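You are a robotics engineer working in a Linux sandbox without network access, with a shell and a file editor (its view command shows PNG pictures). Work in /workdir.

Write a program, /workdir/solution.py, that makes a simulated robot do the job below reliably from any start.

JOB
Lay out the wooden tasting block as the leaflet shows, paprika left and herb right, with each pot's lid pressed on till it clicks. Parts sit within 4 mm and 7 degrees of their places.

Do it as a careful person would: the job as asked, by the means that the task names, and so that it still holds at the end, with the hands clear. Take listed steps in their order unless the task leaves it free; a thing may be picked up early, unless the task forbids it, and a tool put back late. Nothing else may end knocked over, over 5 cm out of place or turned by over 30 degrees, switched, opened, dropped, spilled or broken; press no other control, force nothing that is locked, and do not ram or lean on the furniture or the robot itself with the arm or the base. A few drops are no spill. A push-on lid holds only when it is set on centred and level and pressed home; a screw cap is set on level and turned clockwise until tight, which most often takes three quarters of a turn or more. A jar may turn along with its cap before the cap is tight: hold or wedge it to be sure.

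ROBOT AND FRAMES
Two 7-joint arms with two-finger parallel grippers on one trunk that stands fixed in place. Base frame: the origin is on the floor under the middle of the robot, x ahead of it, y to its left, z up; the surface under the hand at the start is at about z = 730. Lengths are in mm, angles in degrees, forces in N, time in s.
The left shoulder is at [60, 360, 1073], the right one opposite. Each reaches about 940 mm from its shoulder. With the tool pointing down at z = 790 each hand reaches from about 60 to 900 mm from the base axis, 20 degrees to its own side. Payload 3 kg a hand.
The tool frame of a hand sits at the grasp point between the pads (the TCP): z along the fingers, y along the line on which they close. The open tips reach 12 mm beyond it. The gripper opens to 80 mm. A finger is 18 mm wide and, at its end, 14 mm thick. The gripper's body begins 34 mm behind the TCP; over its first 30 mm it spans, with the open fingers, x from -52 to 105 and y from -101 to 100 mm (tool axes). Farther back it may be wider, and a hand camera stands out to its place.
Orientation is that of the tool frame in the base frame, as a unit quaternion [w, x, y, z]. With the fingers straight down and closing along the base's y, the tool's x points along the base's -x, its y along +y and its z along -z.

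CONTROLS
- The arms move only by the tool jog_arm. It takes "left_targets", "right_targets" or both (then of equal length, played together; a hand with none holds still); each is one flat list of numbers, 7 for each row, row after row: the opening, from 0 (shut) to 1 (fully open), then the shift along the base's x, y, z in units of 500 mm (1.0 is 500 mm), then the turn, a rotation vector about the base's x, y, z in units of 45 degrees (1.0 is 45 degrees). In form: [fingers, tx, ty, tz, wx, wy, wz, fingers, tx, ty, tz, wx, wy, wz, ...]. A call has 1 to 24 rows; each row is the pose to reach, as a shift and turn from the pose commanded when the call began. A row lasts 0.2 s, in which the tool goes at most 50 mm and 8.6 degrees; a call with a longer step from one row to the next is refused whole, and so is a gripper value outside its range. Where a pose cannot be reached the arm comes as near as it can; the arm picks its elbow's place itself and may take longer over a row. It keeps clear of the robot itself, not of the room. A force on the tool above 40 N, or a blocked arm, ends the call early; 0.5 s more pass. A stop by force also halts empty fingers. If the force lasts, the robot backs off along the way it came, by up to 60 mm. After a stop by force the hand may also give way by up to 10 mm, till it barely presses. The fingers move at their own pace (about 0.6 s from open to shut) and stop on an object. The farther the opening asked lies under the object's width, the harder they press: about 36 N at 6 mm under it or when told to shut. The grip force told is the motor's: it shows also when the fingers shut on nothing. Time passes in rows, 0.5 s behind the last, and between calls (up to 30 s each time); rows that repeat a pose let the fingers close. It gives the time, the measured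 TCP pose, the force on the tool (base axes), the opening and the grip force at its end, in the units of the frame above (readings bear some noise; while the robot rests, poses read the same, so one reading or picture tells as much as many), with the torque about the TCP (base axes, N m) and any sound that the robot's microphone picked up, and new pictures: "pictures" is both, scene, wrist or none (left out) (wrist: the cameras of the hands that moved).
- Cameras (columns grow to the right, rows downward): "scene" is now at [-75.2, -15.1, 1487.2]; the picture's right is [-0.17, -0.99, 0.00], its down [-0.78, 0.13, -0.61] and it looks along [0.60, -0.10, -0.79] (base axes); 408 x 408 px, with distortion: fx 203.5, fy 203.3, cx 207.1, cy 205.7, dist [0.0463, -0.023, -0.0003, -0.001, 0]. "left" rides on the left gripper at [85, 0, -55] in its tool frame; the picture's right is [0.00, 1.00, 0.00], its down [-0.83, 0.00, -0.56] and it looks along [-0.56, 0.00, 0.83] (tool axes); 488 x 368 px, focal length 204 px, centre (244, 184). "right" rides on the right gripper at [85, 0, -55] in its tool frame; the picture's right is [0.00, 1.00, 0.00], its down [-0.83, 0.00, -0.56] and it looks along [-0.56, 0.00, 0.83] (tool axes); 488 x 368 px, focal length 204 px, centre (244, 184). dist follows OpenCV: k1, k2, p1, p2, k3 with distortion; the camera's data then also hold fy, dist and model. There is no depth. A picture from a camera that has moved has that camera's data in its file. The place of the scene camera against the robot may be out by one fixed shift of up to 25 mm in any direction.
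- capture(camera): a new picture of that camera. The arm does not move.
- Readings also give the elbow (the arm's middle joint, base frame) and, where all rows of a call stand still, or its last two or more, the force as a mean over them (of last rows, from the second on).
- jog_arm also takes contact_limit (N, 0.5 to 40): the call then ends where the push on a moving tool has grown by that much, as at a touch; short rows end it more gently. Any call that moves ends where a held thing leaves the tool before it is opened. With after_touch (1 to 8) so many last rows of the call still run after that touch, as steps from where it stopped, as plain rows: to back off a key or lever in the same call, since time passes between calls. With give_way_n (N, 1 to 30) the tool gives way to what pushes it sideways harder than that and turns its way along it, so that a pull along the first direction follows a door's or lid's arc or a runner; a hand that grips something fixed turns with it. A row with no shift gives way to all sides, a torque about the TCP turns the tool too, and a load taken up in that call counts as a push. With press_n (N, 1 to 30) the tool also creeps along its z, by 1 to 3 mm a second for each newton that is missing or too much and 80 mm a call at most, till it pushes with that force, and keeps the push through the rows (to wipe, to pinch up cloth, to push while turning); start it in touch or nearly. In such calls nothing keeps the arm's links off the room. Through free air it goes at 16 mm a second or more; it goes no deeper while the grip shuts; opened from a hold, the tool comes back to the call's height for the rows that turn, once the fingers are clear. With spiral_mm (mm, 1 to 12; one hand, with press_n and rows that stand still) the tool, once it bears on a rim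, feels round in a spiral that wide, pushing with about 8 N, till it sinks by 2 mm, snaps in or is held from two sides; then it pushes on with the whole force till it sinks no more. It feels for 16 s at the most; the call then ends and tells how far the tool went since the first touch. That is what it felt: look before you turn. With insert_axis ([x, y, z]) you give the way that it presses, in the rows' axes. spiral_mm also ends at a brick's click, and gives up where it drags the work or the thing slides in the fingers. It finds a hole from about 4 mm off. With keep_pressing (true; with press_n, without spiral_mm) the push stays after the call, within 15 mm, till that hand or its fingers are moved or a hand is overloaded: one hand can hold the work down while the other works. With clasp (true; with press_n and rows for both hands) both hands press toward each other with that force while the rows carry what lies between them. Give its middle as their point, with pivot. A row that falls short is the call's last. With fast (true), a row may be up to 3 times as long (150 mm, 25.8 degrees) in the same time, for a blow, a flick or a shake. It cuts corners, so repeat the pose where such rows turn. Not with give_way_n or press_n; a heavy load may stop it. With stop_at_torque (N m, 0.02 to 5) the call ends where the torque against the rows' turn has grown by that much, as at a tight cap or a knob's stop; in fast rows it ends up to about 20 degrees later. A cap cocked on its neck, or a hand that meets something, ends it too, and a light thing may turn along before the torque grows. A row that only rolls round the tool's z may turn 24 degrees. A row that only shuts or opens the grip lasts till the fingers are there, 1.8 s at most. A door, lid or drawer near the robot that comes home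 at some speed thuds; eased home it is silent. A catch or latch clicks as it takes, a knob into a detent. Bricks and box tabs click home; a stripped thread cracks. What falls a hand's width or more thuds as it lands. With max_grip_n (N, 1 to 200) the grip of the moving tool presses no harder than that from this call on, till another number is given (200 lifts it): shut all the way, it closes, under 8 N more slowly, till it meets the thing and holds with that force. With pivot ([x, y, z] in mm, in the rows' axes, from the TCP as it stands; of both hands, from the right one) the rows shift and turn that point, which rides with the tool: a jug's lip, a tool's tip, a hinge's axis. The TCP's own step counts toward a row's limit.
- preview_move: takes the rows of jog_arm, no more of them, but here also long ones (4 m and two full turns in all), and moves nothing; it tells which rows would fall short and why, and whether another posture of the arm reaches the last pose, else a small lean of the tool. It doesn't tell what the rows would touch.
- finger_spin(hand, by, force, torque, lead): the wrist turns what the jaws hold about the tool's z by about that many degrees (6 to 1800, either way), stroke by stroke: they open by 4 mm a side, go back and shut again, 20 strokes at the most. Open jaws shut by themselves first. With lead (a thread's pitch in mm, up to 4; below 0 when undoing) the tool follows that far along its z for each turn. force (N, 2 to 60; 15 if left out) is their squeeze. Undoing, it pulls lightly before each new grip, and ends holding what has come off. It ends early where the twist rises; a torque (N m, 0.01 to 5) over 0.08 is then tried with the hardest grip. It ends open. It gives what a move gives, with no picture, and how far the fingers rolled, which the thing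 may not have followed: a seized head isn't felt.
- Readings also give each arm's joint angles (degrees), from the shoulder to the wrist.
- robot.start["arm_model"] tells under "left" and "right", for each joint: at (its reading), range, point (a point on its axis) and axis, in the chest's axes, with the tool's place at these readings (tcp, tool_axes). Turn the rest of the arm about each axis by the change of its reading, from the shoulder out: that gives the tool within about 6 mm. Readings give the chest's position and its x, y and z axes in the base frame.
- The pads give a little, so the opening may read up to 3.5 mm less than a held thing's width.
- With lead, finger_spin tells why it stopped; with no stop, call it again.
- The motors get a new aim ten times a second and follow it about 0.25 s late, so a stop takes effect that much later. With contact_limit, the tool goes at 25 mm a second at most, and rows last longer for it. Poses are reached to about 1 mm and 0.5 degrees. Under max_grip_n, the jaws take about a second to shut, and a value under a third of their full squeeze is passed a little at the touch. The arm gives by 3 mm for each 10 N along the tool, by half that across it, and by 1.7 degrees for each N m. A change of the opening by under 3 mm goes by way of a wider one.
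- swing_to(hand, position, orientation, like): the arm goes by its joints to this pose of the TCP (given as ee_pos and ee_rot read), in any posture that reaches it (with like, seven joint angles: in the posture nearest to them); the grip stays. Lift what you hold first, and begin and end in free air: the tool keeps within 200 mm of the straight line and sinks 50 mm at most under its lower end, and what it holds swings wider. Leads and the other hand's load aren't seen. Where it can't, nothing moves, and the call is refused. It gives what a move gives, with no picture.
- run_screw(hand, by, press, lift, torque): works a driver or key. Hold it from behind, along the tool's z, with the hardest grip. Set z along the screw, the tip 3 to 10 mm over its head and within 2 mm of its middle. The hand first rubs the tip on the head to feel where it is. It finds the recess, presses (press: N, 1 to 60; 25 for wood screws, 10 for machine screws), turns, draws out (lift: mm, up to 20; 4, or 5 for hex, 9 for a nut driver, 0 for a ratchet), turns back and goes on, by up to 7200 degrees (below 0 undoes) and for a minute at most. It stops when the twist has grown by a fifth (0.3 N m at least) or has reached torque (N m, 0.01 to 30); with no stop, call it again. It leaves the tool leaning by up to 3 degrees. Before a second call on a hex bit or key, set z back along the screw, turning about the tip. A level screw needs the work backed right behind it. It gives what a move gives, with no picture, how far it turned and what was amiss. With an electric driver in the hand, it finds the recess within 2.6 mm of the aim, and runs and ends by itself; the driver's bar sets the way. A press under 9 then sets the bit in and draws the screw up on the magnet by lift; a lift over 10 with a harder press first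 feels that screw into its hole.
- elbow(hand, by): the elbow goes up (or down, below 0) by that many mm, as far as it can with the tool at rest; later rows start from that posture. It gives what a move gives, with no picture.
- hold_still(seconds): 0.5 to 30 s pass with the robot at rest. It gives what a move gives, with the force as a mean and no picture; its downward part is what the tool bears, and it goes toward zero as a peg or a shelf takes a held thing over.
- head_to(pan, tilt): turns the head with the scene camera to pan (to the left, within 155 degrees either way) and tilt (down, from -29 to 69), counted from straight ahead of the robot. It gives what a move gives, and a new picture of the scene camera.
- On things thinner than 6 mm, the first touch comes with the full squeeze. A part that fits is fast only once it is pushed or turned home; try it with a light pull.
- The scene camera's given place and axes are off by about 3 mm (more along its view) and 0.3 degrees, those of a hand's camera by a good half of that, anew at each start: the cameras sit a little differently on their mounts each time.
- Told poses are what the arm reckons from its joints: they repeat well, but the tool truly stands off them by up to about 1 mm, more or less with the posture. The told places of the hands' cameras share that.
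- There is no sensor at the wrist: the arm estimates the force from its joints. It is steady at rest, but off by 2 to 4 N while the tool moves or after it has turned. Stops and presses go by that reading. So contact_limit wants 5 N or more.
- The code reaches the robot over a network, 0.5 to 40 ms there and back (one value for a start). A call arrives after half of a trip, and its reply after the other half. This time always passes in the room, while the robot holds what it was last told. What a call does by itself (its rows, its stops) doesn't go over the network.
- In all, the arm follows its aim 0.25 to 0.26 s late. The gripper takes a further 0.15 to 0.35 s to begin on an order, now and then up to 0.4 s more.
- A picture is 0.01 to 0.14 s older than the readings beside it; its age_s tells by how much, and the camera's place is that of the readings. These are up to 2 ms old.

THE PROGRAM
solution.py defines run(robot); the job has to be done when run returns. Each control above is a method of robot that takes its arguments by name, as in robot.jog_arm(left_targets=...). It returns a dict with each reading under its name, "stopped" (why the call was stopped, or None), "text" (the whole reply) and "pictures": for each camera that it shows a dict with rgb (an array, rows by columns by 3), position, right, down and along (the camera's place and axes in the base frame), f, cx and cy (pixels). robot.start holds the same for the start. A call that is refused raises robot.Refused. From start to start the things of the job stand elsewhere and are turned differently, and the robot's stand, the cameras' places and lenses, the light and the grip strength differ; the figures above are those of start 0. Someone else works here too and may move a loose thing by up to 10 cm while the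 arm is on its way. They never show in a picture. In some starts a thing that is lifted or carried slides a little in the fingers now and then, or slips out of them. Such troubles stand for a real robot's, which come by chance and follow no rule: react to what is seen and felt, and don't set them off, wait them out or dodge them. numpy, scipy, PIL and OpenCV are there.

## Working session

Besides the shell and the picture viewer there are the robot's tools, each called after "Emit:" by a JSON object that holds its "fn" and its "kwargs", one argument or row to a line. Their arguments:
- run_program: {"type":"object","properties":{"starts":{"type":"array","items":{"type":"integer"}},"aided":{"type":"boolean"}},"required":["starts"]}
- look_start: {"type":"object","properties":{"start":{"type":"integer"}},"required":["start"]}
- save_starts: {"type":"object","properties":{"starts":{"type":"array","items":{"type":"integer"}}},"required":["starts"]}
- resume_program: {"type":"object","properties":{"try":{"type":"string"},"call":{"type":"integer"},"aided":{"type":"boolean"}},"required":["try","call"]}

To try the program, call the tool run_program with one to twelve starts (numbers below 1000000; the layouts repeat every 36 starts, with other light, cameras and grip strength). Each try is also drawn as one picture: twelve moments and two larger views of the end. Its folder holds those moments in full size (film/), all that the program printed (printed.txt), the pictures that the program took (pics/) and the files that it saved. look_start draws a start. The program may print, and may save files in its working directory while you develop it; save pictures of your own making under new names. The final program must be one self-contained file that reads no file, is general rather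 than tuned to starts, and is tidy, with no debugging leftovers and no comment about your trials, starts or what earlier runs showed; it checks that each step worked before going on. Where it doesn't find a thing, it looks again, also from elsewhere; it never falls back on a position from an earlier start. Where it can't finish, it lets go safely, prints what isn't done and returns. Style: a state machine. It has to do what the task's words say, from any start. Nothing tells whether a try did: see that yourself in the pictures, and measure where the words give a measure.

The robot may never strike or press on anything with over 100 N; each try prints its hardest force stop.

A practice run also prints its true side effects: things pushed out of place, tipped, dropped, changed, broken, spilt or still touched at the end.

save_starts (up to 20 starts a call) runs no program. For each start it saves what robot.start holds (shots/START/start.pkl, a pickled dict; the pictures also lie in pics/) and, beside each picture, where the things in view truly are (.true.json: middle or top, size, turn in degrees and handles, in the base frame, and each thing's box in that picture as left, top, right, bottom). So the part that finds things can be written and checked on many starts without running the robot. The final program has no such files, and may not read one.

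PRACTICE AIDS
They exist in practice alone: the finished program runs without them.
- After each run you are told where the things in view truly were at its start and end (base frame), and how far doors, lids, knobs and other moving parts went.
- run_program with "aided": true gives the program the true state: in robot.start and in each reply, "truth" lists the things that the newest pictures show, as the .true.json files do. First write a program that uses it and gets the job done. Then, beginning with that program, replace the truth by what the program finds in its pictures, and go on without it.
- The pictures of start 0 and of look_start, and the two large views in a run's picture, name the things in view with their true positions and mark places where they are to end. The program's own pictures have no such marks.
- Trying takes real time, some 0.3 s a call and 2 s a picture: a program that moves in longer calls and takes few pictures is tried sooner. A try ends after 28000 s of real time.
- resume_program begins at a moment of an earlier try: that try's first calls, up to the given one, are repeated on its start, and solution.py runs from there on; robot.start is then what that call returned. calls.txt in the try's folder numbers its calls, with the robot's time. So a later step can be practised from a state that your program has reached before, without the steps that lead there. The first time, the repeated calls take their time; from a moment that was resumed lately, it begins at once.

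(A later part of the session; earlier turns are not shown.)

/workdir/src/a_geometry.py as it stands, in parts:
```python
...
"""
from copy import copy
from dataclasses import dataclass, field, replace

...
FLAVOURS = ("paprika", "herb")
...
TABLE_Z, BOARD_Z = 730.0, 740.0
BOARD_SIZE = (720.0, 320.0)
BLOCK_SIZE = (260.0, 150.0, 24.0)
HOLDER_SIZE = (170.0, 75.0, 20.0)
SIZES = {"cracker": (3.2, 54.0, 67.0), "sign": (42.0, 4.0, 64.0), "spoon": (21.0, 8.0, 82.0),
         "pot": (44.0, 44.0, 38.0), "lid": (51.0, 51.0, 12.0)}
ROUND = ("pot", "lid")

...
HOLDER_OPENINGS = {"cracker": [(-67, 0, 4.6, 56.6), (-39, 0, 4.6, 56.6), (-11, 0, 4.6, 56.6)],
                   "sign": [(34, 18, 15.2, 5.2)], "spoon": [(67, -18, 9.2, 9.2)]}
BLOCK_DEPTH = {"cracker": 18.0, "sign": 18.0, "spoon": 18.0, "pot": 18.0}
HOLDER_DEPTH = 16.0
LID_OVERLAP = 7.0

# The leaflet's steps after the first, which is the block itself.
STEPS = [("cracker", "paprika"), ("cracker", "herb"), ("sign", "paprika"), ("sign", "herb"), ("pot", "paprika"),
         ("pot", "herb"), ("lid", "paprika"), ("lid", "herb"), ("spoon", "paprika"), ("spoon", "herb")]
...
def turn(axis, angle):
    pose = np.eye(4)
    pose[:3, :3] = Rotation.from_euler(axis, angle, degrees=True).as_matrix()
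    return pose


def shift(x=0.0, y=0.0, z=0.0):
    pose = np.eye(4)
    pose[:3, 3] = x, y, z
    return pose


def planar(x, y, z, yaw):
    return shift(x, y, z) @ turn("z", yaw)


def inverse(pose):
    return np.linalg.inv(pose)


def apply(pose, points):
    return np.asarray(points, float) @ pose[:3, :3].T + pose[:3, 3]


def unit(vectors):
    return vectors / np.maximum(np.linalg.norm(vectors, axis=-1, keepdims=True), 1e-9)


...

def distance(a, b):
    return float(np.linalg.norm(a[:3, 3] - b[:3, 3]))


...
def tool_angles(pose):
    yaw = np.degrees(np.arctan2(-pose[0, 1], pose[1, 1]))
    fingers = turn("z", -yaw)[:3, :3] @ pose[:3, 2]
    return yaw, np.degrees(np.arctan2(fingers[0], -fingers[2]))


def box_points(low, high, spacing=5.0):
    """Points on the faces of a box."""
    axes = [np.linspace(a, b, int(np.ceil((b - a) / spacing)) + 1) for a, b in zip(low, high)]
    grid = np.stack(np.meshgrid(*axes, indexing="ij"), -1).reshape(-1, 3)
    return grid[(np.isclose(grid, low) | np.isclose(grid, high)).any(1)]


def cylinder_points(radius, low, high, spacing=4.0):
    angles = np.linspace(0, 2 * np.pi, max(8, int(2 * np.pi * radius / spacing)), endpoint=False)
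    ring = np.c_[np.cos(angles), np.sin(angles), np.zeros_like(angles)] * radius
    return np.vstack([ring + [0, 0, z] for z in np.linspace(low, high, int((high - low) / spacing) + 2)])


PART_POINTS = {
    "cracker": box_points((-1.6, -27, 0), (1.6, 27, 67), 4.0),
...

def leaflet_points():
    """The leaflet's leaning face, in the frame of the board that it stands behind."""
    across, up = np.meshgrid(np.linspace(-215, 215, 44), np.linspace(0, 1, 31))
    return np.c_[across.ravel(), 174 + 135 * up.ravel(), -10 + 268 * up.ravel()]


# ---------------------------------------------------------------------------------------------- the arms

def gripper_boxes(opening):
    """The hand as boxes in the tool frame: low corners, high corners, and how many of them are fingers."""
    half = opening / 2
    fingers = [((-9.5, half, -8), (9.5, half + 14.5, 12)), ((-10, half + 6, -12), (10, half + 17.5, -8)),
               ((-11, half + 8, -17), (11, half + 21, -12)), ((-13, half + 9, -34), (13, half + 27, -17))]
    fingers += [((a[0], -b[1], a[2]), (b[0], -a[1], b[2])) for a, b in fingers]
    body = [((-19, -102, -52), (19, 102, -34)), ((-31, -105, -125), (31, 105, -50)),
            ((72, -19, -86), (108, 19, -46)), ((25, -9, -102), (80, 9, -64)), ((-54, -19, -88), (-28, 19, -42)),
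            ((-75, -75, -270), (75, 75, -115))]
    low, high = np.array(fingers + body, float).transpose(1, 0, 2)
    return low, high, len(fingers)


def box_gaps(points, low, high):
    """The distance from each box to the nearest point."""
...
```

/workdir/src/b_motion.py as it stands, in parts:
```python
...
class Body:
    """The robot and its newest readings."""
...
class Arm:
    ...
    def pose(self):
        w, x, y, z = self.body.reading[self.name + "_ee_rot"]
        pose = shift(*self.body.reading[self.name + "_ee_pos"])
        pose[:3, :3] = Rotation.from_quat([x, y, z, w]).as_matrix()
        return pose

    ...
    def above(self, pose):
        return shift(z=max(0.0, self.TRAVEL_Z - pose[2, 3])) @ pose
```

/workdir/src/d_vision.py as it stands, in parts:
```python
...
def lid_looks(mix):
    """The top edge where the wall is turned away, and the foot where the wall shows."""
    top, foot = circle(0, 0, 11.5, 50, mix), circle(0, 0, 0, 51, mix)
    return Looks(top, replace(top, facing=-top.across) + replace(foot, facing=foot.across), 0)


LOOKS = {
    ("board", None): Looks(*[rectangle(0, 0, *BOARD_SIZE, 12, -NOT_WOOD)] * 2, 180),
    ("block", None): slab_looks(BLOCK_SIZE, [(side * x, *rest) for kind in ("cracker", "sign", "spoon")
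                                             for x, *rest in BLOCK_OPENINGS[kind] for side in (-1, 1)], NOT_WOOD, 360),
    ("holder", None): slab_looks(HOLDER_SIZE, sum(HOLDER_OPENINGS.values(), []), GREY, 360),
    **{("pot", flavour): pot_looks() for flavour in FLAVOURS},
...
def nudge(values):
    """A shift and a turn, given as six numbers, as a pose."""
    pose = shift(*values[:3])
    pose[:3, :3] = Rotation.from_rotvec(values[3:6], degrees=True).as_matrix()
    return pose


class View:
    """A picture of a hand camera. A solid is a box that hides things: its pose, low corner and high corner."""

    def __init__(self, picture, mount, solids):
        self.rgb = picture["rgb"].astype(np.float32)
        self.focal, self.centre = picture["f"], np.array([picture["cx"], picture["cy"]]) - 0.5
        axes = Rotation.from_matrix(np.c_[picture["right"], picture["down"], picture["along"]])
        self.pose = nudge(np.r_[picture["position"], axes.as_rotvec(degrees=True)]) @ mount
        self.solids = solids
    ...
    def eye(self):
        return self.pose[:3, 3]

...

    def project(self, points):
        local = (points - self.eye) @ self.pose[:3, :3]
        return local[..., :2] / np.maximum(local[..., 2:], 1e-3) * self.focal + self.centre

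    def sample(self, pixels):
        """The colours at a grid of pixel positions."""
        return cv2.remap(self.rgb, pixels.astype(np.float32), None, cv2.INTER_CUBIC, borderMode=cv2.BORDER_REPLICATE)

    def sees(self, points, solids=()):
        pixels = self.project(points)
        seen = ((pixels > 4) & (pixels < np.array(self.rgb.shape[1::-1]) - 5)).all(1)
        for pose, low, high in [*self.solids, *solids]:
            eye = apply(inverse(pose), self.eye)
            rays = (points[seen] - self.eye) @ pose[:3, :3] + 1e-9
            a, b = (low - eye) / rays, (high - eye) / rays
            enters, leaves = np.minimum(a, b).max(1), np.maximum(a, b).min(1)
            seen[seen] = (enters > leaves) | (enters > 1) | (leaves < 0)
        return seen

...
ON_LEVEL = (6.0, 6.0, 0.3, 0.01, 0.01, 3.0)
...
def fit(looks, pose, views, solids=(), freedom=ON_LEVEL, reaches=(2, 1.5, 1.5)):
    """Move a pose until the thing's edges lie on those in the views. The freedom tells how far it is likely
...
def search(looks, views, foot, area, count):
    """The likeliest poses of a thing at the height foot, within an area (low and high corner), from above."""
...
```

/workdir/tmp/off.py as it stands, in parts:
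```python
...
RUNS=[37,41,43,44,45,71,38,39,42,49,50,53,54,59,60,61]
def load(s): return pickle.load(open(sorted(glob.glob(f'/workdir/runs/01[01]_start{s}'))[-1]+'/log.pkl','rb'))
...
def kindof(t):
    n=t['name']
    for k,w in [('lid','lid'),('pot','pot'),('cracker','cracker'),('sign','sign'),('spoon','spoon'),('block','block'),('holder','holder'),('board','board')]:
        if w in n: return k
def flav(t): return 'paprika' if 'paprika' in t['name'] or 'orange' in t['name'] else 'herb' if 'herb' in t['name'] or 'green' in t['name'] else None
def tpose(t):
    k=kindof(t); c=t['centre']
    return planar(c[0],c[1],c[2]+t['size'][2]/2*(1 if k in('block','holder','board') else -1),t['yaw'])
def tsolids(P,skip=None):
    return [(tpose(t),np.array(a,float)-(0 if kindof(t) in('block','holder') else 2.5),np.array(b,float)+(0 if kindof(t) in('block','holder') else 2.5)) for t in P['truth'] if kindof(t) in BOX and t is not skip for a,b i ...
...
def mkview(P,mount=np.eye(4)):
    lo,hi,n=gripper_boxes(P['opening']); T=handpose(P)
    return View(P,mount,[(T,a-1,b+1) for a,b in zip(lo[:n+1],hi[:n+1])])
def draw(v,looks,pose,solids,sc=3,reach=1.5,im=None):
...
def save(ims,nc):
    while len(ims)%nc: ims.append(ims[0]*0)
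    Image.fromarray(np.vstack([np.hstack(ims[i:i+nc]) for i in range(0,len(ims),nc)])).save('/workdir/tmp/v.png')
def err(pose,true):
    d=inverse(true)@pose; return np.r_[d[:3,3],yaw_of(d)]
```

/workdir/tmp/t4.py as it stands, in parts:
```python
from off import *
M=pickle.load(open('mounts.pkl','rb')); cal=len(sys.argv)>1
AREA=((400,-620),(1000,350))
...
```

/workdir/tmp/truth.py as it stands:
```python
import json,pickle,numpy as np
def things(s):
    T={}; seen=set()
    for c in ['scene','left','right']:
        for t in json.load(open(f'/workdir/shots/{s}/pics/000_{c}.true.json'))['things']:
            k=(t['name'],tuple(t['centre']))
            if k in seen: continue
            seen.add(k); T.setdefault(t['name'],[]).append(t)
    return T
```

```bash
cd /workdir/tmp && cat > t5.py <<'E'
from off import *
M=pickle.load(open('mounts.pkl','rb'))
def patch(xs,ys,zs,n): 
    g=np.stack(np.meshgrid(xs,ys,zs),-1).reshape(-1,3).astype(float); return g,np.tile(n,(len(g),1)).astype(float)
def cat(*a): return np.vstack([x[0] for x in a]),np.vstack([x[1] for x in a])
ls=np.linspace
PT={'cracker':cat(*[patch(s*1.6,ls(-20,20,6),ls(26,60,6),(s,0,0)) for s in(-1,1)]),
'sign':cat(*[patch(ls(-16,16,7),s*2,[43,45,59,61],(0,s,0)) for s in(-1,1)]),
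'spoon':patch(0,0,ls(24,74,14),(0,0,1)),
'pot':patch(ls(-11,11,4),ls(-11,11,4),38,(0,0,1)),'lid':patch(ls(-14,14,4),ls(-14,14,4),12,(0,0,1)),
'block':patch(ls(-120,120,14),[-68,-5,0,69],0,(0,0,1)),'holder':patch([-53,-25,5,15,55,75],ls(-30,30,5),0,(0,0,1)),'board':patch(ls(-340,340,16),ls(-140,140,8),0,(0,0,1))}
R={}
for s in RUNS:
    for P in load(s):
        if 'hand' not in P or P['tag'].split()[0] not in('survey','over','prepick','after'): continue
        v=mkview(P,M[s,P['hand']]); row={}
        c=v.rgb.reshape(-1,3)[::7]; c=c[(c.max(1)<250)&(c.mean(1)>60)]; lg=np.log(c[:,[0,2]]/c[:,1:2]); k=(np.abs(lg[:,0]-0.04)<0.14)&(lg[:,1]>-0.26)
        sel=lg[k]; w=np.median(sel,0) if len(sel) else np.zeros(2)
        for t in P['truth']:
            k=kindof(t)
            if k not in PT or t.get('tilt',0)>3: continue
            T=tpose(t); X=apply(T,PT[k][0]); N=PT[k][1]@T[:3,:3].T
            ok=v.sees(X,tsolids(P,t))&(((N*unit(v.eye-X)).sum(1)>0.25)|(k=='spoon'))&(np.linalg.norm(X-v.eye,axis=1)<420)
            if ok.sum()<8: continue
            c=v.sample(v.project(X[ok])[None])[0].clip(0)+3
            lg=np.log(c[:,[0,2]]/c[:,1:2])
            R.setdefault((k,flav(t)),[]).append(np.r_[np.median(lg,0),np.median(lg,0)-w,np.median(c.mean(1))])
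for k,a in R.items():
    a=np.array(a); print('%-20s'%str(k),len(a),*['%s'%np.percentile(a[:,j],[1,10,50,90,99]) for j in range(5)])
E
python3 t5.py
```

```text
('block', None)      547 [0.27 0.29 0.34 0.39 0.42] [-0.61 -0.58 -0.52 -0.43 -0.38] [0.19 0.23 0.27 0.29 0.32] [-0.49 -0.45 -0.4  -0.31 -0.26] [ 34.32  58.15  91.57 121.8  146.26]
('spoon', None)      405 [0.17 0.21 0.26 0.33 0.38] [-0.61 -0.56 -0.48 -0.41 -0.37] [0.12 0.14 0.19 0.23 0.28] [-0.46 -0.42 -0.36 -0.3  -0.25] [ 46.08  61.4   89.5  130.35 177.83]
('sign', 'herb')     160 [-0.45 -0.41 -0.28 -0.12 -0.02] [-1.38 -1.31 -1.05 -0.59 -0.47] [-0.52 -0.48 -0.37 -0.2  -0.11] [-1.27 -1.17 -0.95 -0.47 -0.38] [26.28 34.32 48.11 69.34 82.76]
('holder', None)     282 [0.   0.02 0.06 0.1  0.13] [-0.19 -0.15 -0.1  -0.06 -0.04] [-0.06 -0.04 -0.02  0.    0.04] [-0.05 -0.01  0.02  0.05  0.08] [ 24.78  33.24  55.63  92.34 117.  ]
('cracker', 'paprika') 614 [0.57 0.63 0.72 0.92 1.02] [-1.29 -1.14 -0.97 -0.76 -0.64] [0.52 0.56 0.64 0.83 0.94] [-1.15 -1.02 -0.85 -0.65 -0.54] [ 15.46  20.41  33.14  65.27 106.1 ]
('sign', 'paprika')  140 [0.61 0.7  0.83 0.92 0.96] [-2.21 -2.02 -1.46 -0.92 -0.76] [0.57 0.63 0.76 0.83 0.88] [-2.11 -1.9  -1.34 -0.82 -0.64] [ 31.68  44.26  58.97  92.11 127.68]
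('cracker', 'herb')  402 [-0.12 -0.08 -0.03  0.06  0.15] [-1.25 -1.06 -0.88 -0.76 -0.7 ] [-0.17 -0.14 -0.1  -0.04  0.08] [-1.12 -0.94 -0.76 -0.65 -0.59] [10.99 17.65 35.47 59.69 88.93]
('board', None)      448 [0.02 0.04 0.06 0.1  0.13] [-0.17 -0.13 -0.1  -0.07 -0.06] [-0.06 -0.02 -0.01 -0.    0.  ] [-0.01  0.    0.01  0.03  0.1 ] [124.59 150.23 187.11 209.53 227.76]
('lid', 'paprika')   179 [0.54 0.61 0.71 0.81 0.85] [-1.53 -1.47 -1.31 -0.95 -0.67] [0.48 0.54 0.63 0.73 0.76] [-1.4  -1.34 -1.2  -0.82 -0.54] [ 39.85  53.89 107.53 134.2  147.5 ]
('pot', 'herb')      211 [-0.08 -0.07 -0.05 -0.01  0.05] [-1.08 -1.01 -0.94 -0.86 -0.63] [-0.16 -0.13 -0.12 -0.1  -0.08] [-0.96 -0.89 -0.83 -0.76 -0.47] [ 30.07  45.22 110.54 134.76 158.62]
('lid', 'herb')      160 [-0.42 -0.4  -0.36 -0.29 -0.21] [-1.11 -1.08 -1.03 -0.92 -0.76] [-0.49 -0.47 -0.44 -0.4  -0.29] [-0.98 -0.96 -0.91 -0.8  -0.64] [ 28.62  40.02  87.62 107.6  118.51]
('pot', 'paprika')   240 [0.38 0.44 0.52 0.66 0.7 ] [-1.35 -1.21 -1.12 -0.98 -0.76] [0.31 0.37 0.43 0.58 0.6 ] [-1.22 -1.09 -0.99 -0.85 -0.63] [ 36.08  61.1  133.93 155.09 162.14]/workdir/tmp/t5.py:17: RuntimeWarning: divide by zero encountered in log
  c=v.rgb.reshape(-1,3)[::7]; c=c[(c.max(1)<250)&(c.mean(1)>60)]; lg=np.log(c[:,[0,2]]/c[:,1:2]); k=(np.abs(lg[:,0]-0.04)<0.14)&(lg[:,1]>-0.26)
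```

```bash
cd /workdir/tmp && cat > t6.py <<'E'
from off import *
M=pickle.load(open('mounts.pkl','rb'))
D={s:[P for P in load(s) if P['tag'].startswith(('survey','prepick lid'))] for s in RUNS}
for fl,mixes in [('herb',[(1,-1,0),(1,-.7,0),(1,-.5,0),(.5,-.6,.5),(0,-.5,1),(0,0,1)]),('paprika',[(-.9,1,0),(-.6,1,0),(-.4,1,0),(-.3,0,1),(-.4,.5,.5),(0,0,1)])]:
  for mix in mixes:
    lk=lid_looks(np.array(mix,float)); A={'survey':[],'prepick':[]}
    for s in RUNS:
        for P in D[s]:
            for t in P['truth']:
                if kindof(t)=='lid' and flav(t)==fl and t['tilt']<3:
                    v=mkview(P,M[s,P['hand']]); T=tpose(t); T=planar(*T[:3,3],np.degrees(np.arctan2(*(T[:2,3]-v.eye[:2])[::-1])))
                    f=fit(lk,T,[v],tsolids(P,t))
                    if f.count>12: A[P['tag'].split()[0]].append(np.r_[err(f.pose,T)[:2],f.support])
    print(fl,mix,*[f"{k} n{len(a)} m{np.mean(a,0)[:2]} sd{np.std(a,0)[:2]} sup{np.percentile(np.array(a)[:,2],[0,10,50])}" for k,a in A.items()])
E
python3 t6.py
```

```text
herb (1, -1, 0) survey n31 m[0.69 0.08] sd[1.97 0.97] sup[0.5  0.52 0.67] prepick n15 m[ 0.37 -0.01] sd[0.86 1.01] sup[0.74 0.8  0.93]
herb (1, -0.7, 0) survey n31 m[ 1.34 -0.03] sd[1.33 0.96] sup[0.89 0.98 1.  ] prepick n15 m[ 0.37 -0.03] sd[0.82 0.95] sup[0.76 0.91 0.98]
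herb (1, -0.5, 0) survey n31 m[ 1.3  -0.05] sd[1.33 0.97] sup[0.86 0.97 1.  ] prepick n15 m[ 0.37 -0.03] sd[0.83 0.93] sup[0.76 0.89 0.95]
herb (0.5, -0.6, 0.5) survey n31 m[ 1.31 -0.04] sd[1.31 0.98] sup[0.86 0.95 1.  ] prepick n15 m[ 0.38 -0.04] sd[0.82 0.94] sup[0.76 0.91 0.98]
herb (0, -0.5, 1) survey n31 m[ 1.28 -0.06] sd[1.31 0.99] sup[0.83 0.93 1.  ] prepick n15 m[ 0.38 -0.04] sd[0.82 0.94] sup[0.76 0.91 0.95]
herb (0, 0, 1) survey n31 m[ 1.22 -0.09] sd[1.33 1.  ] sup[0.73 0.9  1.  ] prepick n15 m[ 0.38 -0.05] sd[0.82 0.93] sup[0.79 0.83 0.95]
paprika (-0.9, 1, 0) survey n30 m[1.1  0.05] sd[1.08 1.16] sup[0.64 0.84 0.98] prepick n15 m[0.32 0.01] sd[0.53 0.77] sup[0.83 0.87 0.98]
paprika (-0.6, 1, 0) survey n30 m[ 1.03 -0.04] sd[1.09 1.08] sup[0.91 1.   1.  ] prepick n15 m[ 0.32 -0.03] sd[0.54 0.79] sup[0.67 0.76 0.9 ]
paprika (-0.4, 1, 0) survey n30 m[ 1.01 -0.08] sd[1.08 1.08] sup[0.64 0.88 1.  ] prepick n15 m[ 0.33 -0.05] sd[0.54 0.88] sup[0.5  0.63 0.79]
paprika (-0.3, 0, 1) survey n30 m[ 0.96 -0.  ] sd[1.18 1.14] sup[0.49 0.7  1.  ] prepick n15 m[ 0.35 -0.06] sd[0.55 0.8 ] sup[0.62 0.83 0.9 ]
paprika (-0.4, 0.5, 0.5) survey n30 m[ 0.98 -0.04] sd[1.13 1.11] sup[0.57 0.82 1.  ] prepick n15 m[ 0.34 -0.05] sd[0.54 0.8 ] sup[0.6  0.81 0.9 ]
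paprika (0, 0, 1) survey n30 m[0.79 0.05] sd[1.16 1.17] sup[0.55 0.61 0.97] prepick n15 m[ 0.33 -0.22] sd[0.53 0.83] sup[0.55 0.57 0.76]
```

```bash
cd /workdir && sed -i 's/^NOT_FLAVOUR = .*/NOT_FLAVOUR = {"paprika": np.array([-0.75, 1.0, 0]), "herb": np.array([1.0, -0.7, 0])}/' src/d_vision.py && python3 - <<'E'
import pickle,glob,numpy as np,sys
sys.path[:0]=['src','tmp']
from b_motion import *
from truth import things
class R: pass
rows=[]
for f in sorted(glob.glob('shots/*/start.pkl'),key=lambda f:int(f.split('/')[1])):
    r=R(); r.start=pickle.load(open(f,'rb')); b=Body(r)
    rows.append([int(f.split('/')[1])]+[v for a in b.arms.values() for v in (*a.pose[:3,3],*tool_angles(a.pose))])
rows=np.array(rows); np.set_printoptions(precision=0,suppress=True,linewidth=150)
print(np.percentile(rows[:,1:],[0,5,25,50,75,95,100],axis=0))
print(rows[(rows[:,7]<-430)|(rows[:,2]>300)])
for s in (10,16,22,33,9,25,26,29):
    T=things(s); print(s,{k.replace('tasting ','').replace(' dip','').replace(' pot lid',' lid'):(v[0]['centre'][:2],v[0]['yaw'] if 'pot' not in k else v[0]['tilt']) for k,v in T.items() if 'pot' in k or 'block' in k or 'board' in k})
E
grep -h -A1 MOVED runs/01*/printed.txt | cut -c1-250 | grep -v BLOCK | head
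```

```text
[[ 407.  -14.  984.   -0.   -0.  207. -727.  963.   -0.   -0.]
 [ 429.    5.  987.   -0.   -0.  250. -610.  963.   -0.   -0.]
 [ 498.   47. 1008.   -0.    0.  446. -432.  995.   -0.    0.]
 [ 590.  122. 1030.   -0.    0.  478. -370. 1035.   -0.    0.]
 [ 636.  158. 1057.    0.    0.  523. -324. 1070.    0.    0.]
 [ 674.  525. 1088.    0.    0.  579. -268. 1084.    0.    0.]
 [ 690.  588. 1093.    0.    0.  592. -233. 1089.    0.    0.]]
[[   1.  412.  588. 1071.    0.    0.  245. -606.  963.   -0.    0.]
 [  15.  582.  110. 1093.   -0.    0.  250. -604.  963.   -0.    0.]
 [  16.  549.    1. 1063.   -0.    0.  523. -458. 1063.    0.   -0.]
 [  19.  658.    5.  994.   -0.    0.  486. -440.  998.   -0.   -0.]
 [  21.  591.   22. 1012.   -0.    0.  501. -436.  993.   -0.    0.]
 [  23.  538.   31.  993.   -0.    0.  501. -454. 1038.   -0.    0.]
 [  26.  429.  559. 1078.    0.    0.  447. -350. 1038.   -0.   -0.]
 [  27.  447.  522. 1049.    0.   -0.  443. -452. 1086.   -0.    0.]
 [  33.  662.   25. 1044.    0.   -0.  478. -472.  988.   -0.    0.]
 [  55.  481.   63.  994.   -0.    0.  263. -727.  964.   -0.    0.]
 [  65.  484.   40. 1002.    0.    0.  266. -726.  963.   -0.    0.]
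 [ 101.  483.   48. 1031.    0.    0.  478. -451. 1062.   -0.   -0.]
 [ 102.  604.  174. 1037.    0.    0.  249. -603.  964.   -0.   -0.]
 [ 112.  479.   79. 1015.   -0.    0.  469. -481. 1084.    0.    0.]
 [ 116.  636.  116. 1072.   -0.    0.  223. -622.  963.    0.    0.]
 [ 118.  653.  187.  993.   -0.    0.  252. -601.  963.   -0.    0.]
 [ 124.  442.  534. 1050.   -0.    0.  458. -464. 1018.   -0.    0.]
 [ 129.  550.  -14. 1065.   -0.    0.  207. -631.  963.    0.    0.]
 [ 130.  663.    4.  992.   -0.    0.  474. -509. 1078.    0.    0.]
 [ 134.  430.  559. 1013.   -0.    0.  474. -376. 1019.   -0.    0.]
 [ 135.  602.   22. 1005.   -0.    0.  441. -430. 1008.   -0.    0.]
 [ 136.  482.   57. 1006.   -0.    0.  517. -452. 1014.   -0.    0.]]
10 {'block': ([705.0, -87.0], 16.0), 'paprika pot': ([895.0, 49.0], 0), 'herb pot': ([905.0, -293.0], 0), 'orange lid': ([904.0, -377.0], 0), 'green lid': ([851.0, 218.0], 0)}
16 {'block': ([660.0, -223.0], -35.0), 'paprika pot': ([834.0, -6.0], 0), 'herb pot': ([861.0, -344.0], 0), 'orange lid': ([868.0, -550.0], 0), 'green lid': ([823.0, 115.0], 0)}
22 {'block': ([626.0, -242.0], 19.0), 'paprika pot': ([760.0, 21.0], 0), 'herb pot': ([859.0, -416.0], 0), 'orange lid': ([808.0, -556.0], 0), 'green lid': ([824.0, 102.0], 0)}
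33 {'block': ([734.0, -213.0], 44.0), 'paprika pot': ([836.0, -15.0], 0), 'herb pot': ([779.0, -404.0], 0), 'orange lid': ([885.0, -492.0], 0), 'green lid': ([833.0, 119.0], 0)}
9 {'block': ([675.0, -112.0], -57.0), 'paprika pot': ([718.0, 80.0], 0), 'herb pot': ([825.0, -384.0], 0), 'orange lid': ([781.0, -474.0], 24), 'green lid': ([842.0, 188.0], 0)}
25 {'block': ([573.0, -72.0], -3.0), 'paprika pot': ([760.0, 178.0], 0), 'herb pot': ([758.0, -292.0], 0), 'orange lid': ([781.0, -412.0], 0), 'green lid': ([669.0, 244.0], 18)}
26 {'block': ([720.0, -172.0], -92.0), 'paprika pot': ([879.0, -2.0], 0), 'herb pot': ([884.0, -261.0], 0), 'orange lid': ([897.0, -459.0], 0), 'green lid': ([832.0, 176.0], 24)}
29 {'block': ([728.0, -222.0], -172.0), 'paprika pot': ([774.0, -12.0], 0), 'herb pot': ([856.0, -387.0], 0), 'orange lid': ([768.0, -522.0], 0), 'green lid': ([758.0, 157.0], 19)}
  depth left 6.1
--
lid h l 0 t321;   MOVED [ 51. -54.   0.] {'name': 'green pot lid', 'centre': [717.0, 107.0, 746.0], 'size': [51.0, 51.0, 12.0], 'yaw': 145.0, 'tilt': 0, 'foot_top_z': [740.0, 752.0]}
  held err [ 0.6 -3.   0.9] yaw 160.0 tilt 0 op 50.2
--
off -2.3 2.5 left 17.8;   STOPPED stopped in row 2 (right hand): it sank and bears again, or is held from two sides; the commanded pose is now the measured one 383.2
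--
off -1.8 -0.9 left 16.3;   STOPPED stopped in row 2 (right hand): it sank and bears again, or is held from two sides; the commanded pose is now the measured one 236.3
--
off -1.7 -2.0 left 17.4;   STOPPED stopped in row 2 (right hand): it sank and bears again, or is held from two sides; the commanded pose is now the measured one 100.9
```

```bash
cd /workdir && python3 - <<'E'
s=open('src/d_vision.py').read()
a=s.index('class View:'); b=s.index('    def project(self, points):')
s=s[:a]+'''def tint_distances(rgb):
    """For each tint, how many pixels it is from anywhere in the picture to the nearest pixel of that tint."""
    colours = cv2.GaussianBlur(rgb, (0, 0), 0.6) + 3
    level, ratios = colours.mean(2), np.log(colours[..., [0, 2]] / colours[..., 1:2])
    white = (level > 60) & (colours.max(2) < 250) & (np.abs(ratios[..., 0] - 0.04) < 0.14) & (ratios[..., 1] > -0.26)
    cast, bright = (np.median(ratios[white], 0), np.percentile(level[white], 90)) if white.any() else (0, 255)
    red, blue = np.moveaxis(ratios - cast, -1, 0)
    neutral = (np.abs(red) < 0.12) & (np.abs(blue) < 0.16)
    paprika = (red > 0.3) & (blue < -0.35) & (red - 0.35 * blue > 0.6)
    masks = {"paprika": paprika, "herb": (red < 0.05) & (red + blue < -0.4),
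             "wood": (red > 0.08) & (blue < -0.18) & ~paprika,
             "dark": neutral & (level < 0.6 * bright), "white": neutral & (level > 0.35 * bright)}
    return {tint: cv2.distanceTransform((~mask).astype(np.uint8), cv2.DIST_L2, 3) for tint, mask in masks.items()}


class View:
    """A picture of a hand's camera. A solid is a box that hides things: its pose, low corner and high corner."""

    def __init__(self, picture, arm, solids):
        self.rgb = picture["rgb"].astype(np.float32)
        self.tints = tint_distances(self.rgb)
        self.focal, self.centre = picture["f"], np.array([picture["cx"], picture["cy"]]) - 0.5
        axes = Rotation.from_matrix(np.c_[picture["right"], picture["down"], picture["along"]])
        self.pose = nudge(np.r_[picture["position"], axes.as_rotvec(degrees=True)]) @ arm.mount
        self.arm, self.solids = arm, solids

    @property
    def eye(self):
        return self.pose[:3, 3]

    def remounted(self, mount):
        view = copy(self)
        view.pose = self.pose @ mount
        return view

'''+s[b:]
s=s.replace('''    def sees(self, points''','''    def tint_gaps(self, points, tint):
        """How far, in mm across the line of sight, each point is from anything of this tint."""
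        height, width = self.rgb.shape[:2]
        pixels = np.round(self.project(points)).astype(int)
        gaps = self.tints[tint][pixels[..., 1].clip(0, height - 1), pixels[..., 0].clip(0, width - 1)]
        return gaps * ((points - self.eye) @ self.pose[:3, 2]) / self.focal

    def sees(self, points''')
open('src/d_vision.py','w').write(s)

s=open('src/a_geometry.py').read()
a=s.index('PART_POINTS = {'); b=s.index('# ---------------------------------------------------------------------------------------------- the arms')
s=s[:a]+'''def leaflet_points():
    """The leaflet's leaning face, in the frame of the board that it stands behind."""
    across, up = np.meshgrid(np.linspace(-215, 215, 44), np.linspace(0, 1, 31))
    return np.c_[across.ravel(), 174 + 135 * up.ravel(), -10 + 268 * up.ravel()]


def slab_box(size):
    return (-size[0] / 2, -size[1] / 2, -size[2]), (size[0] / 2, size[1] / 2, 0)


# Each kind of thing as boxes (low and high corner), and as the points that a hand must keep clear of.
BOXES = {"board": [], "block": [slab_box(BLOCK_SIZE)], "holder": [slab_box(HOLDER_SIZE)],
         "cracker": [((-1.6, -27, 0), (1.6, 27, 67))],
         "sign": [((-7, -2, 0), (7, 2, 40)), ((-21, -2, 40), (21, 2, 64))],
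         "spoon": [((-4, -4, 0), (4, 4, 58)), ((-10.5, -4, 60), (10.5, 3, 76)), ((-4, -4, 76), (4, 0, 82))],
         "pot": [((-20, -20, 0), (20, 20, 38))], "lid": [((-24, -24, 0), (24, 24, 12))]}
POINTS = {"board": leaflet_points(), "pot": cylinder_points(22, 0, 38), "lid": cylinder_points(25.5, 0, 12),
          **{kind: box_points(*BOXES[kind][0], 7.0) for kind in ("block", "holder")},
          **{kind: np.vstack([box_points(*box, 4.0) for box in BOXES[kind]]) for kind in THIN}}


'''+s[b:]
s=s.replace('''SIZES = {"cracker": (3.2, 54.0, 67.0), "sign": (42.0, 4.0, 64.0), "spoon": (21.0, 8.0, 82.0),
         "pot": (44.0, 44.0, 38.0), "lid": (51.0, 51.0, 12.0)}
ROUND = ("pot", "lid")''','''THIN, ROUND = ("cracker", "sign", "spoon"), ("pot", "lid")''')
s=s.replace('''BLOCK_DEPTH = {"cracker": 18.0, "sign": 18.0, "spoon": 18.0, "pot": 18.0}
HOLDER_DEPTH = 16.0
LID_OVERLAP = 7.0
''','''POT_HEIGHT = 38.0
# How deep a part goes into the block or a holder, and a lid on to its pot.
DEPTH = {"block": 18.0, "holder": 16.0, "pot": 7.0}
''')
s=s.replace('''def distance(a, b):''','''def lean_of(pose):
    return np.degrees(np.arccos(np.clip(pose[2, 2], -1, 1)))


def distance(a, b):''')
open('src/a_geometry.py','w').write(s)
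E
cat > src/e_scene.py <<'E'
from d_vision import *


def patch(width, length, z, spacing):
    xs, ys = (np.linspace(-side / 2, side / 2, int(side / spacing) + 1) for side in (width, length))
    return np.stack(np.meshgrid(xs, ys, z), -1).reshape(-1, 3)


# Points at which a thing has its own tint, which is its flavour where no other is named.
SKIN = {"board": patch(680, 280, 0, 30), "block": patch(245, 135, 0, 15), "holder": patch(160, 65, 0, 10),
        "pot": patch(24, 24, POT_HEIGHT, 4), "lid": np.vstack([cylinder_points(r, 10, 10) for r in (8, 15, 22)]),
        **{kind: POINTS[kind][::2] for kind in THIN}}
TINT = {"board": "white", "block": "wood", "holder": "dark", "spoon": "wood"}
TABLE_AREA = (380.0, -650.0), (1000.0, 400.0)
MAY_LEAN = (6.0, 6.0, 6.0, 15.0, 15.0, 3.0)


@dataclass(eq=False)
class Thing:
    """A thing, with its pose in the frame of what carries it: another thing, a hand, or nothing."""
    kind: str
    flavour: str | None
    local: np.ndarray
    carrier: object = None
    lost: bool = False

    def __str__(self):
        return f"{self.flavour or ''} {self.kind}".strip()

    @property
    def pose(self):
        return self.local if self.carrier is None else self.carrier.pose @ self.local

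    def set_pose(self, pose):
        self.local = pose if self.carrier is None else inverse(self.carrier.pose) @ pose

    @property
    def tint(self):
        return TINT.get(self.kind, self.flavour)

    @property
    def looks(self):
        return LOOKS[self.kind, self.flavour]

    @property
    def solids(self):
        margin = 2.5 * (self.kind in THIN + ROUND)
        return [(self.pose, np.array(low) - margin, np.array(high) + margin) for low, high in BOXES[self.kind]]


def area_around(pose, reach):
    return pose[:2, 3] - reach, pose[:2, 3] + reach


class Scene:
    """What is known of the things on the table."""

    def __init__(self):
        self.things = []
        self.board = self.block = None

    def all(self, kind):
        return [thing for thing in self.things if thing.kind == kind]

    def others(self, *left_out):
        return [thing for thing in self.things if not thing.lost and thing not in left_out]

    def solids(self, thing):
        """What may hide a thing."""
        below = [thing.carrier] if thing.kind == "lid" else []
        return [solid for other in self.others(thing, *below) for solid in other.solids]

    def obstacles(self, *left_out):
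        return np.vstack([apply(thing.pose, POINTS[thing.kind]) for thing in self.others(*left_out)])

    def inside_board(self, pose):
        """How far a place lies inside the board's edge."""
        return (np.array(BOARD_SIZE) / 2 - np.abs(apply(inverse(self.board.pose), pose[:3, 3])[:2])).min()

    def share(self, thing, views):
        """The share of a thing that has the right tint, of all that is in sight and not before its like."""
        points, matches = apply(thing.pose, SKIN[thing.kind]), []
        alike = [solid for other in self.others(thing) if other.tint == thing.tint and other.kind in THIN + ROUND
                 for solid in other.solids] if thing.kind in THIN else []
        for view in views:
            seen = view.sees(points, self.solids(thing)) & view.sees(points + 90 * unit(points - view.eye), alike)
            matches += list(view.tint_gaps(points[seen], thing.tint) < 2.5)
        return np.mean(matches) if len(matches) >= 10 else 0.0

    def try_at(self, thing, pose, views):
        """Fit a thing near a pose and leave it there; gives the fit, and how well it agrees with the views."""
        thing.set_pose(pose)
        solids = self.solids(thing)
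        best = fit(thing.looks, pose, views, solids, MAY_LEAN if lean_of(pose) > 5 else ON_LEVEL)
        if thing.kind == "lid" and thing.carrier is None and best.support < 0.8:
            leaning = fit(thing.looks, best.pose, views, solids, MAY_LEAN, reaches=(8, 6, 4, 3, 2, 1.5, 1.5))
            best = leaning if leaning.support > best.support + 0.15 and leaning.pose[2, 3] > TABLE_Z - 3 else best
        thing.set_pose(best.pose)
        return best, best.support * self.share(thing, views) * (best.count >= 15)

    def measure(self, thing, views):
        """Refine the pose of a thing that should be about where it was; tells whether it is."""
        before = thing.local
        found, agreement = self.try_at(thing, thing.pose, views)
        if agreement < 0.5 or found.doubt > 1:
            thing.local = before
            return False
        return True

    def find(self, thing, views, area):
        """Look for a thing anywhere in an area; tells whether it was found."""
        before, rated = thing.local, []
        foot = {"block": BOARD_Z + BLOCK_SIZE[2], "holder": BOARD_Z + HOLDER_SIZE[2]}.get(thing.kind, BOARD_Z)
        for pose in search(thing.looks, views, foot, area, 8 if thing.kind in ROUND else 3):
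            for start in self.stances(thing, pose):
                rated.append((self.try_at(thing, start, views)[1], thing.local))
        agreement, local = max(rated, key=lambda item: item[0], default=(0, None))
        thing.lost = agreement < (0.3 if thing.kind == "board" else 0.45)
        thing.local = before if thing.lost else local
        return not thing.lost

    def stances(self, thing, pose):
        """The poses that a thing may have where it shows from above."""
        if thing.kind in ROUND:
            inside = self.inside_board(pose)
            return [pose] * int(inside > -30) + [shift(z=TABLE_Z - BOARD_Z) @ pose] * int(inside < -15)
        if thing.kind == "board":
            return [pose if pose[0, 1] > 0 else pose @ turn("z", 180)]
        return [pose, pose @ turn("z", 180)]

    def add(self, kind, flavour, views):
        thing = Thing(kind, flavour, np.eye(4))
        self.things.append(thing)
        self.find(thing, views, TABLE_AREA)
        return thing

    def find_board_and_block(self, views):
        self.things = []
        self.block = self.add("block", None, views)
        self.board = self.add("board", None, views)
        return not (self.block.lost or self.board.lost)

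    def stock_holder(self, pose, views):
        """A full holder at a pose, with each part's flavour as its tint tells, and how well that agrees."""
        holder = Thing("holder", None, pose)
        parts = [Thing(kind, None, shift(x, y, -DEPTH["holder"]), holder)
                 for kind, openings in HOLDER_OPENINGS.items() for x, y, *_ in openings]
        self.things += [holder, *parts]
        agreement = self.try_at(holder, pose, views)[1]
        for part in parts:
            if part.kind != "spoon":
                part.flavour = max(FLAVOURS, key=lambda flavour: self.share(replace(part, flavour=flavour), views))
        return 0
E
echo ok
```

```text
ok
```

```bash
cd /workdir && python3 - <<'E'
s=open('src/e_scene.py').read()
a=s.index('    def find(self, thing, views, area):')
s=s[:a]+'''    def stances(self, thing, pose):
        """The poses that a thing may have where it shows from above."""
        if thing.kind in ROUND:
            inside = self.inside_board(pose)
            return [pose] * int(inside > -30) + [shift(z=TABLE_Z - BOARD_Z) @ pose] * int(-130 < inside < -15)
        if thing.kind == "board":
            return [pose if pose[0, 1] > 0 else pose @ turn("z", 180)]
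        return [pose, pose @ turn("z", 180)]

    def find(self, thing, views, area):
        """Look for a thing, with what it carries, anywhere in an area; tells whether it was found."""
        before, rated = thing.local, []
        load = [part for part in self.others() if part.carrier is thing]
        foot = {"block": BOARD_Z + BLOCK_SIZE[2], "holder": BOARD_Z + HOLDER_SIZE[2]}.get(thing.kind, BOARD_Z)
        taken = [other.pose for other in self.others(thing) if other.kind == thing.kind]
        for pose in search(thing.looks, views, foot, area, 2 if thing.kind in ("board", "block") else 8):
            if all(distance(pose, other) > 35 for other in taken):
                for stance in self.stances(thing, pose):
                    agreement = self.try_at(thing, stance, views)[1]
                    if load and agreement > 0.2:
                        agreement *= np.sqrt(np.mean([self.share(part, views) for part in load]))
                    rated.append((agreement, thing.local))
        agreement, local = max(rated, key=lambda item: item[0], default=(0, None))
        thing.lost = agreement < (0.2 if thing.kind == "board" else 0.4)
        thing.local = before if thing.lost else local
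        return not thing.lost

    def add(self, kind, flavour, views):
        """Look for one more thing of the set; a holder comes full, and its parts' tints tell their flavours."""
        thing = Thing(kind, flavour, np.eye(4))
        parts = [Thing(part, None, shift(x, y, -DEPTH[kind]), thing)
                 for part, openings in HOLDER_OPENINGS.items() for x, y, *_ in openings if kind == "holder"]
        self.things += [thing, *parts]
        self.find(thing, views, TABLE_AREA)
        for part in parts:
            if part.kind != "spoon" and not thing.lost:
                part.flavour = max(FLAVOURS, key=lambda tint: self.share(part, views, tint))
            part.lost = thing.lost or self.share(part, views) < 0.5
        return thing

    def find_block(self, views):
        self.things = []
        self.block = self.add("block", None, views)
        return not self.block.lost

    def take_stock(self, views):
        """Look for everything else; tells whether the set is complete."""
        self.things = [self.block]
        self.board = self.add("board", None, views)
        for kind, flavours in (("holder", (None, None)), ("pot", FLAVOURS), ("lid", FLAVOURS)):
            for flavour in flavours:
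                self.add(kind, flavour, views)
        found = Counter((thing.kind, thing.flavour) for thing in self.others())
        return not self.board.lost and all(
            found[kind, flavour] == (3 if kind == "cracker" else 1)
            for kind, flavour in STEPS if kind != "spoon") and found["spoon", None] == 2
'''
s=s.replace('''    def share(self, thing, views):
        """The share of a thing that has the right tint, of all that is in sight and not before its like."""
        points, matches = apply(thing.pose, SKIN[thing.kind]), []
        alike = [solid for other in self.others(thing) if other.tint == thing.tint and other.kind in THIN + ROUND
                 for solid in other.solids] if thing.kind in THIN else []
''','''    def share(self, thing, views, tint=None):
        """The share of a thing that has the right tint, of all that is in sight and not before its like."""
        tint = tint or thing.tint
        if tint is None:
            return max(self.share(thing, views, flavour) for flavour in FLAVOURS)
        points, matches = apply(thing.pose, SKIN[thing.kind]), []
        alike = [solid for other in self.others(thing) if other.tint == tint and other.kind in THIN + ROUND
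                 for solid in other.solids] if thing.kind in THIN else []
''').replace("view.tint_gaps(points[seen], thing.tint)","view.tint_gaps(points[seen], tint)")
open('src/e_scene.py','w').write(s)
s=open('src/a_geometry.py').read().replace('from copy import copy\n','from collections import Counter\nfrom copy import copy\n'); open('src/a_geometry.py','w').write(s)
s=open('tmp/off.py').read().replace('from d_vision import *','from e_scene import *\nfrom types import SimpleNamespace as NS').replace('return View(P,mount,','return View(P,NS(mount=mount,name=P["hand"]),'); open('tmp/off.py','w').write(s)
E
cat > tmp/t7.py <<'E'
from off import *
M=pickle.load(open('mounts.pkl','rb'))
AG={}
_t=Scene.try_at
def ta(self,thing,pose,views):
    r=_t(self,thing,pose,views); AG.setdefault(id(thing),[]).append(r[1]); return r
Scene.try_at=ta
for s in (RUNS if len(sys.argv)<2 else map(int,sys.argv[1:])):
    L=load(s); V0=[mkview(P) for P in L[:3]]; V=[mkview(P,M[s,P['hand']]) for P in L[:3]]
    T=list({(t['name'],tuple(t['centre'])):t for P in L[:3] for t in P['truth']}.values())
    S=Scene(); t0=time.time(); AG.clear(); a=S.find_block(V0); b=S.take_stock(V); out=[]
    for th in S.things:
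        c=[t for t in T if kindof(t)==th.kind and flav(t)==th.flavour]
        e=min((np.linalg.norm(tpose(t)[:3,3]-th.pose[:3,3]) for t in c),default=-1)
        ag=sorted(AG.get(id(th),[]))[::-1]
        if th.carrier is None: out.append('%s%s %.0f/%.0f'%(th.kind[:2],'!' if th.lost or e>4 else '',100*ag[0],100*(ag+[0])[1])+(' lean%.0f'%lean_of(th.pose) if lean_of(th.pose)>2 else '')+(' e%.0f'%e if e>4 else ''))
        elif th.lost or e>4 or S.share(th,V)<0.8: out.append('[%s e%.0f sh%.2f]'%(th,e,S.share(th,V)))
    print(s,a,b,*out,'%.0fs'%(time.time()-t0),flush=True)
E
cd tmp && python3 t7.py
```

```text
37 True True bl 75/37 bo 75/47 ho 90/85 [herb cracker e1 sh0.53] ho 85/47 [herb cracker e1 sh0.76] po 98/9 po 88/0 li 100/11 li 96/10 13s
41 True True bl 77/40 bo 83/51 ho 60/54 [herb cracker e1 sh0.52] ho 54/36 [paprika cracker e2 sh0.78] po 78/10 po 83/45 li 90/27 lean4 li 100/10 14s
43 True True bl 72/40 bo 73/54 ho 98/88 [herb cracker e1 sh0.80] ho 88/58 [herb cracker e1 sh0.74] [spoon e1 sh0.78] po 61/24 po 68/0 li 80/45 li 81/37 13s
44 True True bl 71/42 bo 67/51 ho 78/58 ho 58/43 [spoon e2 sh0.78] po 74/12 po 87/29 li 100/7 li! 59/6 e4 11s
45 True False bl 81/46 bo 70/45 ho 91/50 [herb cracker e1 sh0.43] ho 49/30 [herb cracker e2 sh0.56] po 78/17 po 72/0 li 93/17 lean21 li 89/21 10s
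71 True True bl 74/43 bo 88/52 ho 100/100 [herb cracker e1 sh0.71] ho 100/59 [herb cracker e0 sh0.70] [paprika sign e0 sh0.77] po 80/5 po 80/27 li 100/0 li 85/21 12s
38 True False bl 72/37 bo 63/42 ho 94/64 [herb cracker e1 sh0.78] ho 64/60 [herb cracker e2 sh0.62] [spoon e2 sh0.76] po! 49/39 e403 po 64/26 li! 6/0 e1192 li 73/6 11s
39 True True bl 90/45 bo 85/52 ho 99/99 ho 99/69 [paprika cracker e1 sh0.78] po 95/31 po 90/0 li 100/0 li 100/20 11s
42 True True bl! 55/32 e4 bo 70/50 ho 65/57 ho 57/33 po 92/27 po 88/35 li 97/20 li 97/23 lean3 11s
49 True True bl 67/35 bo 73/48 ho 96/93 [herb cracker e0 sh0.76] ho 93/69 [herb cracker e1 sh0.64] [spoon e1 sh0.75] po 77/26 po 83/0 li 100/4 li 86/7 12s
50 True False bl 96/47 bo 75/44 ho 90/77 [herb cracker e1 sh0.74] ho 77/47 [herb cracker e0 sh0.48] po 86/17 po 96/5 li 93/27 li 100/27 12s
53 True True bl 96/49 bo 74/51 ho 92/87 [herb cracker e2 sh0.77] ho 87/47 [herb cracker e1 sh0.71] po 89/9 po 89/25 li 98/29 li 95/22 13s
54 True True bl 72/36 bo 80/51 ho 100/70 [herb cracker e1 sh0.61] ho 70/55 [herb cracker e1 sh0.78] po 75/7 po 87/25 li 98/21 li 100/26 12s
59 True True bl 76/42 bo 83/59 ho 99/92 [paprika cracker e2 sh0.73] ho 92/63 po 80/30 po 91/31 li 100/23 li 83/12 12s
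60 True True bl! 61/35 e4 bo 76/57 ho 68/63 [herb cracker e1 sh0.76] ho 63/52 po 78/12 po 93/0 li 100/8 li 100/6 lean3 12s
61 True False bl 80/38 bo 79/52 ho 92/85 ho 85/68 [paprika cracker e29 sh0.51] po 70/3 po 77/12 li 85/2 li 93/5 lean19 12s
```

```bash
cd /workdir/tmp && cat > t8.py <<'E'
from off import *
M=pickle.load(open('mounts.pkl','rb')); ims=[]
def lab(v):
    o=np.zeros_like(v.rgb,np.uint8); o[:]=(0,0,160)
    for k,c in dict(white=(230,230,230),dark=(70,70,70),wood=(170,140,90),paprika=(255,60,0),herb=(0,200,0)).items(): o[v.tints[k]==0]=c
    return o
for a in sys.argv[1:]:
    s,i,x,y=map(int,a.split(':')); P=load(s)[i]; v=mkview(P,M[s,P['hand']])
    for im in (P['rgb'],lab(v)): ims.append(cv2.resize(im[::-1,::-1][y:y+130,x:x+240],None,fx=4,fy=4,interpolation=cv2.INTER_NEAREST))
save(ims,2)
E
python3 t8.py 50:0:120:90 61:1:0:90 38:0:230:40
```

```text
(no output)
```

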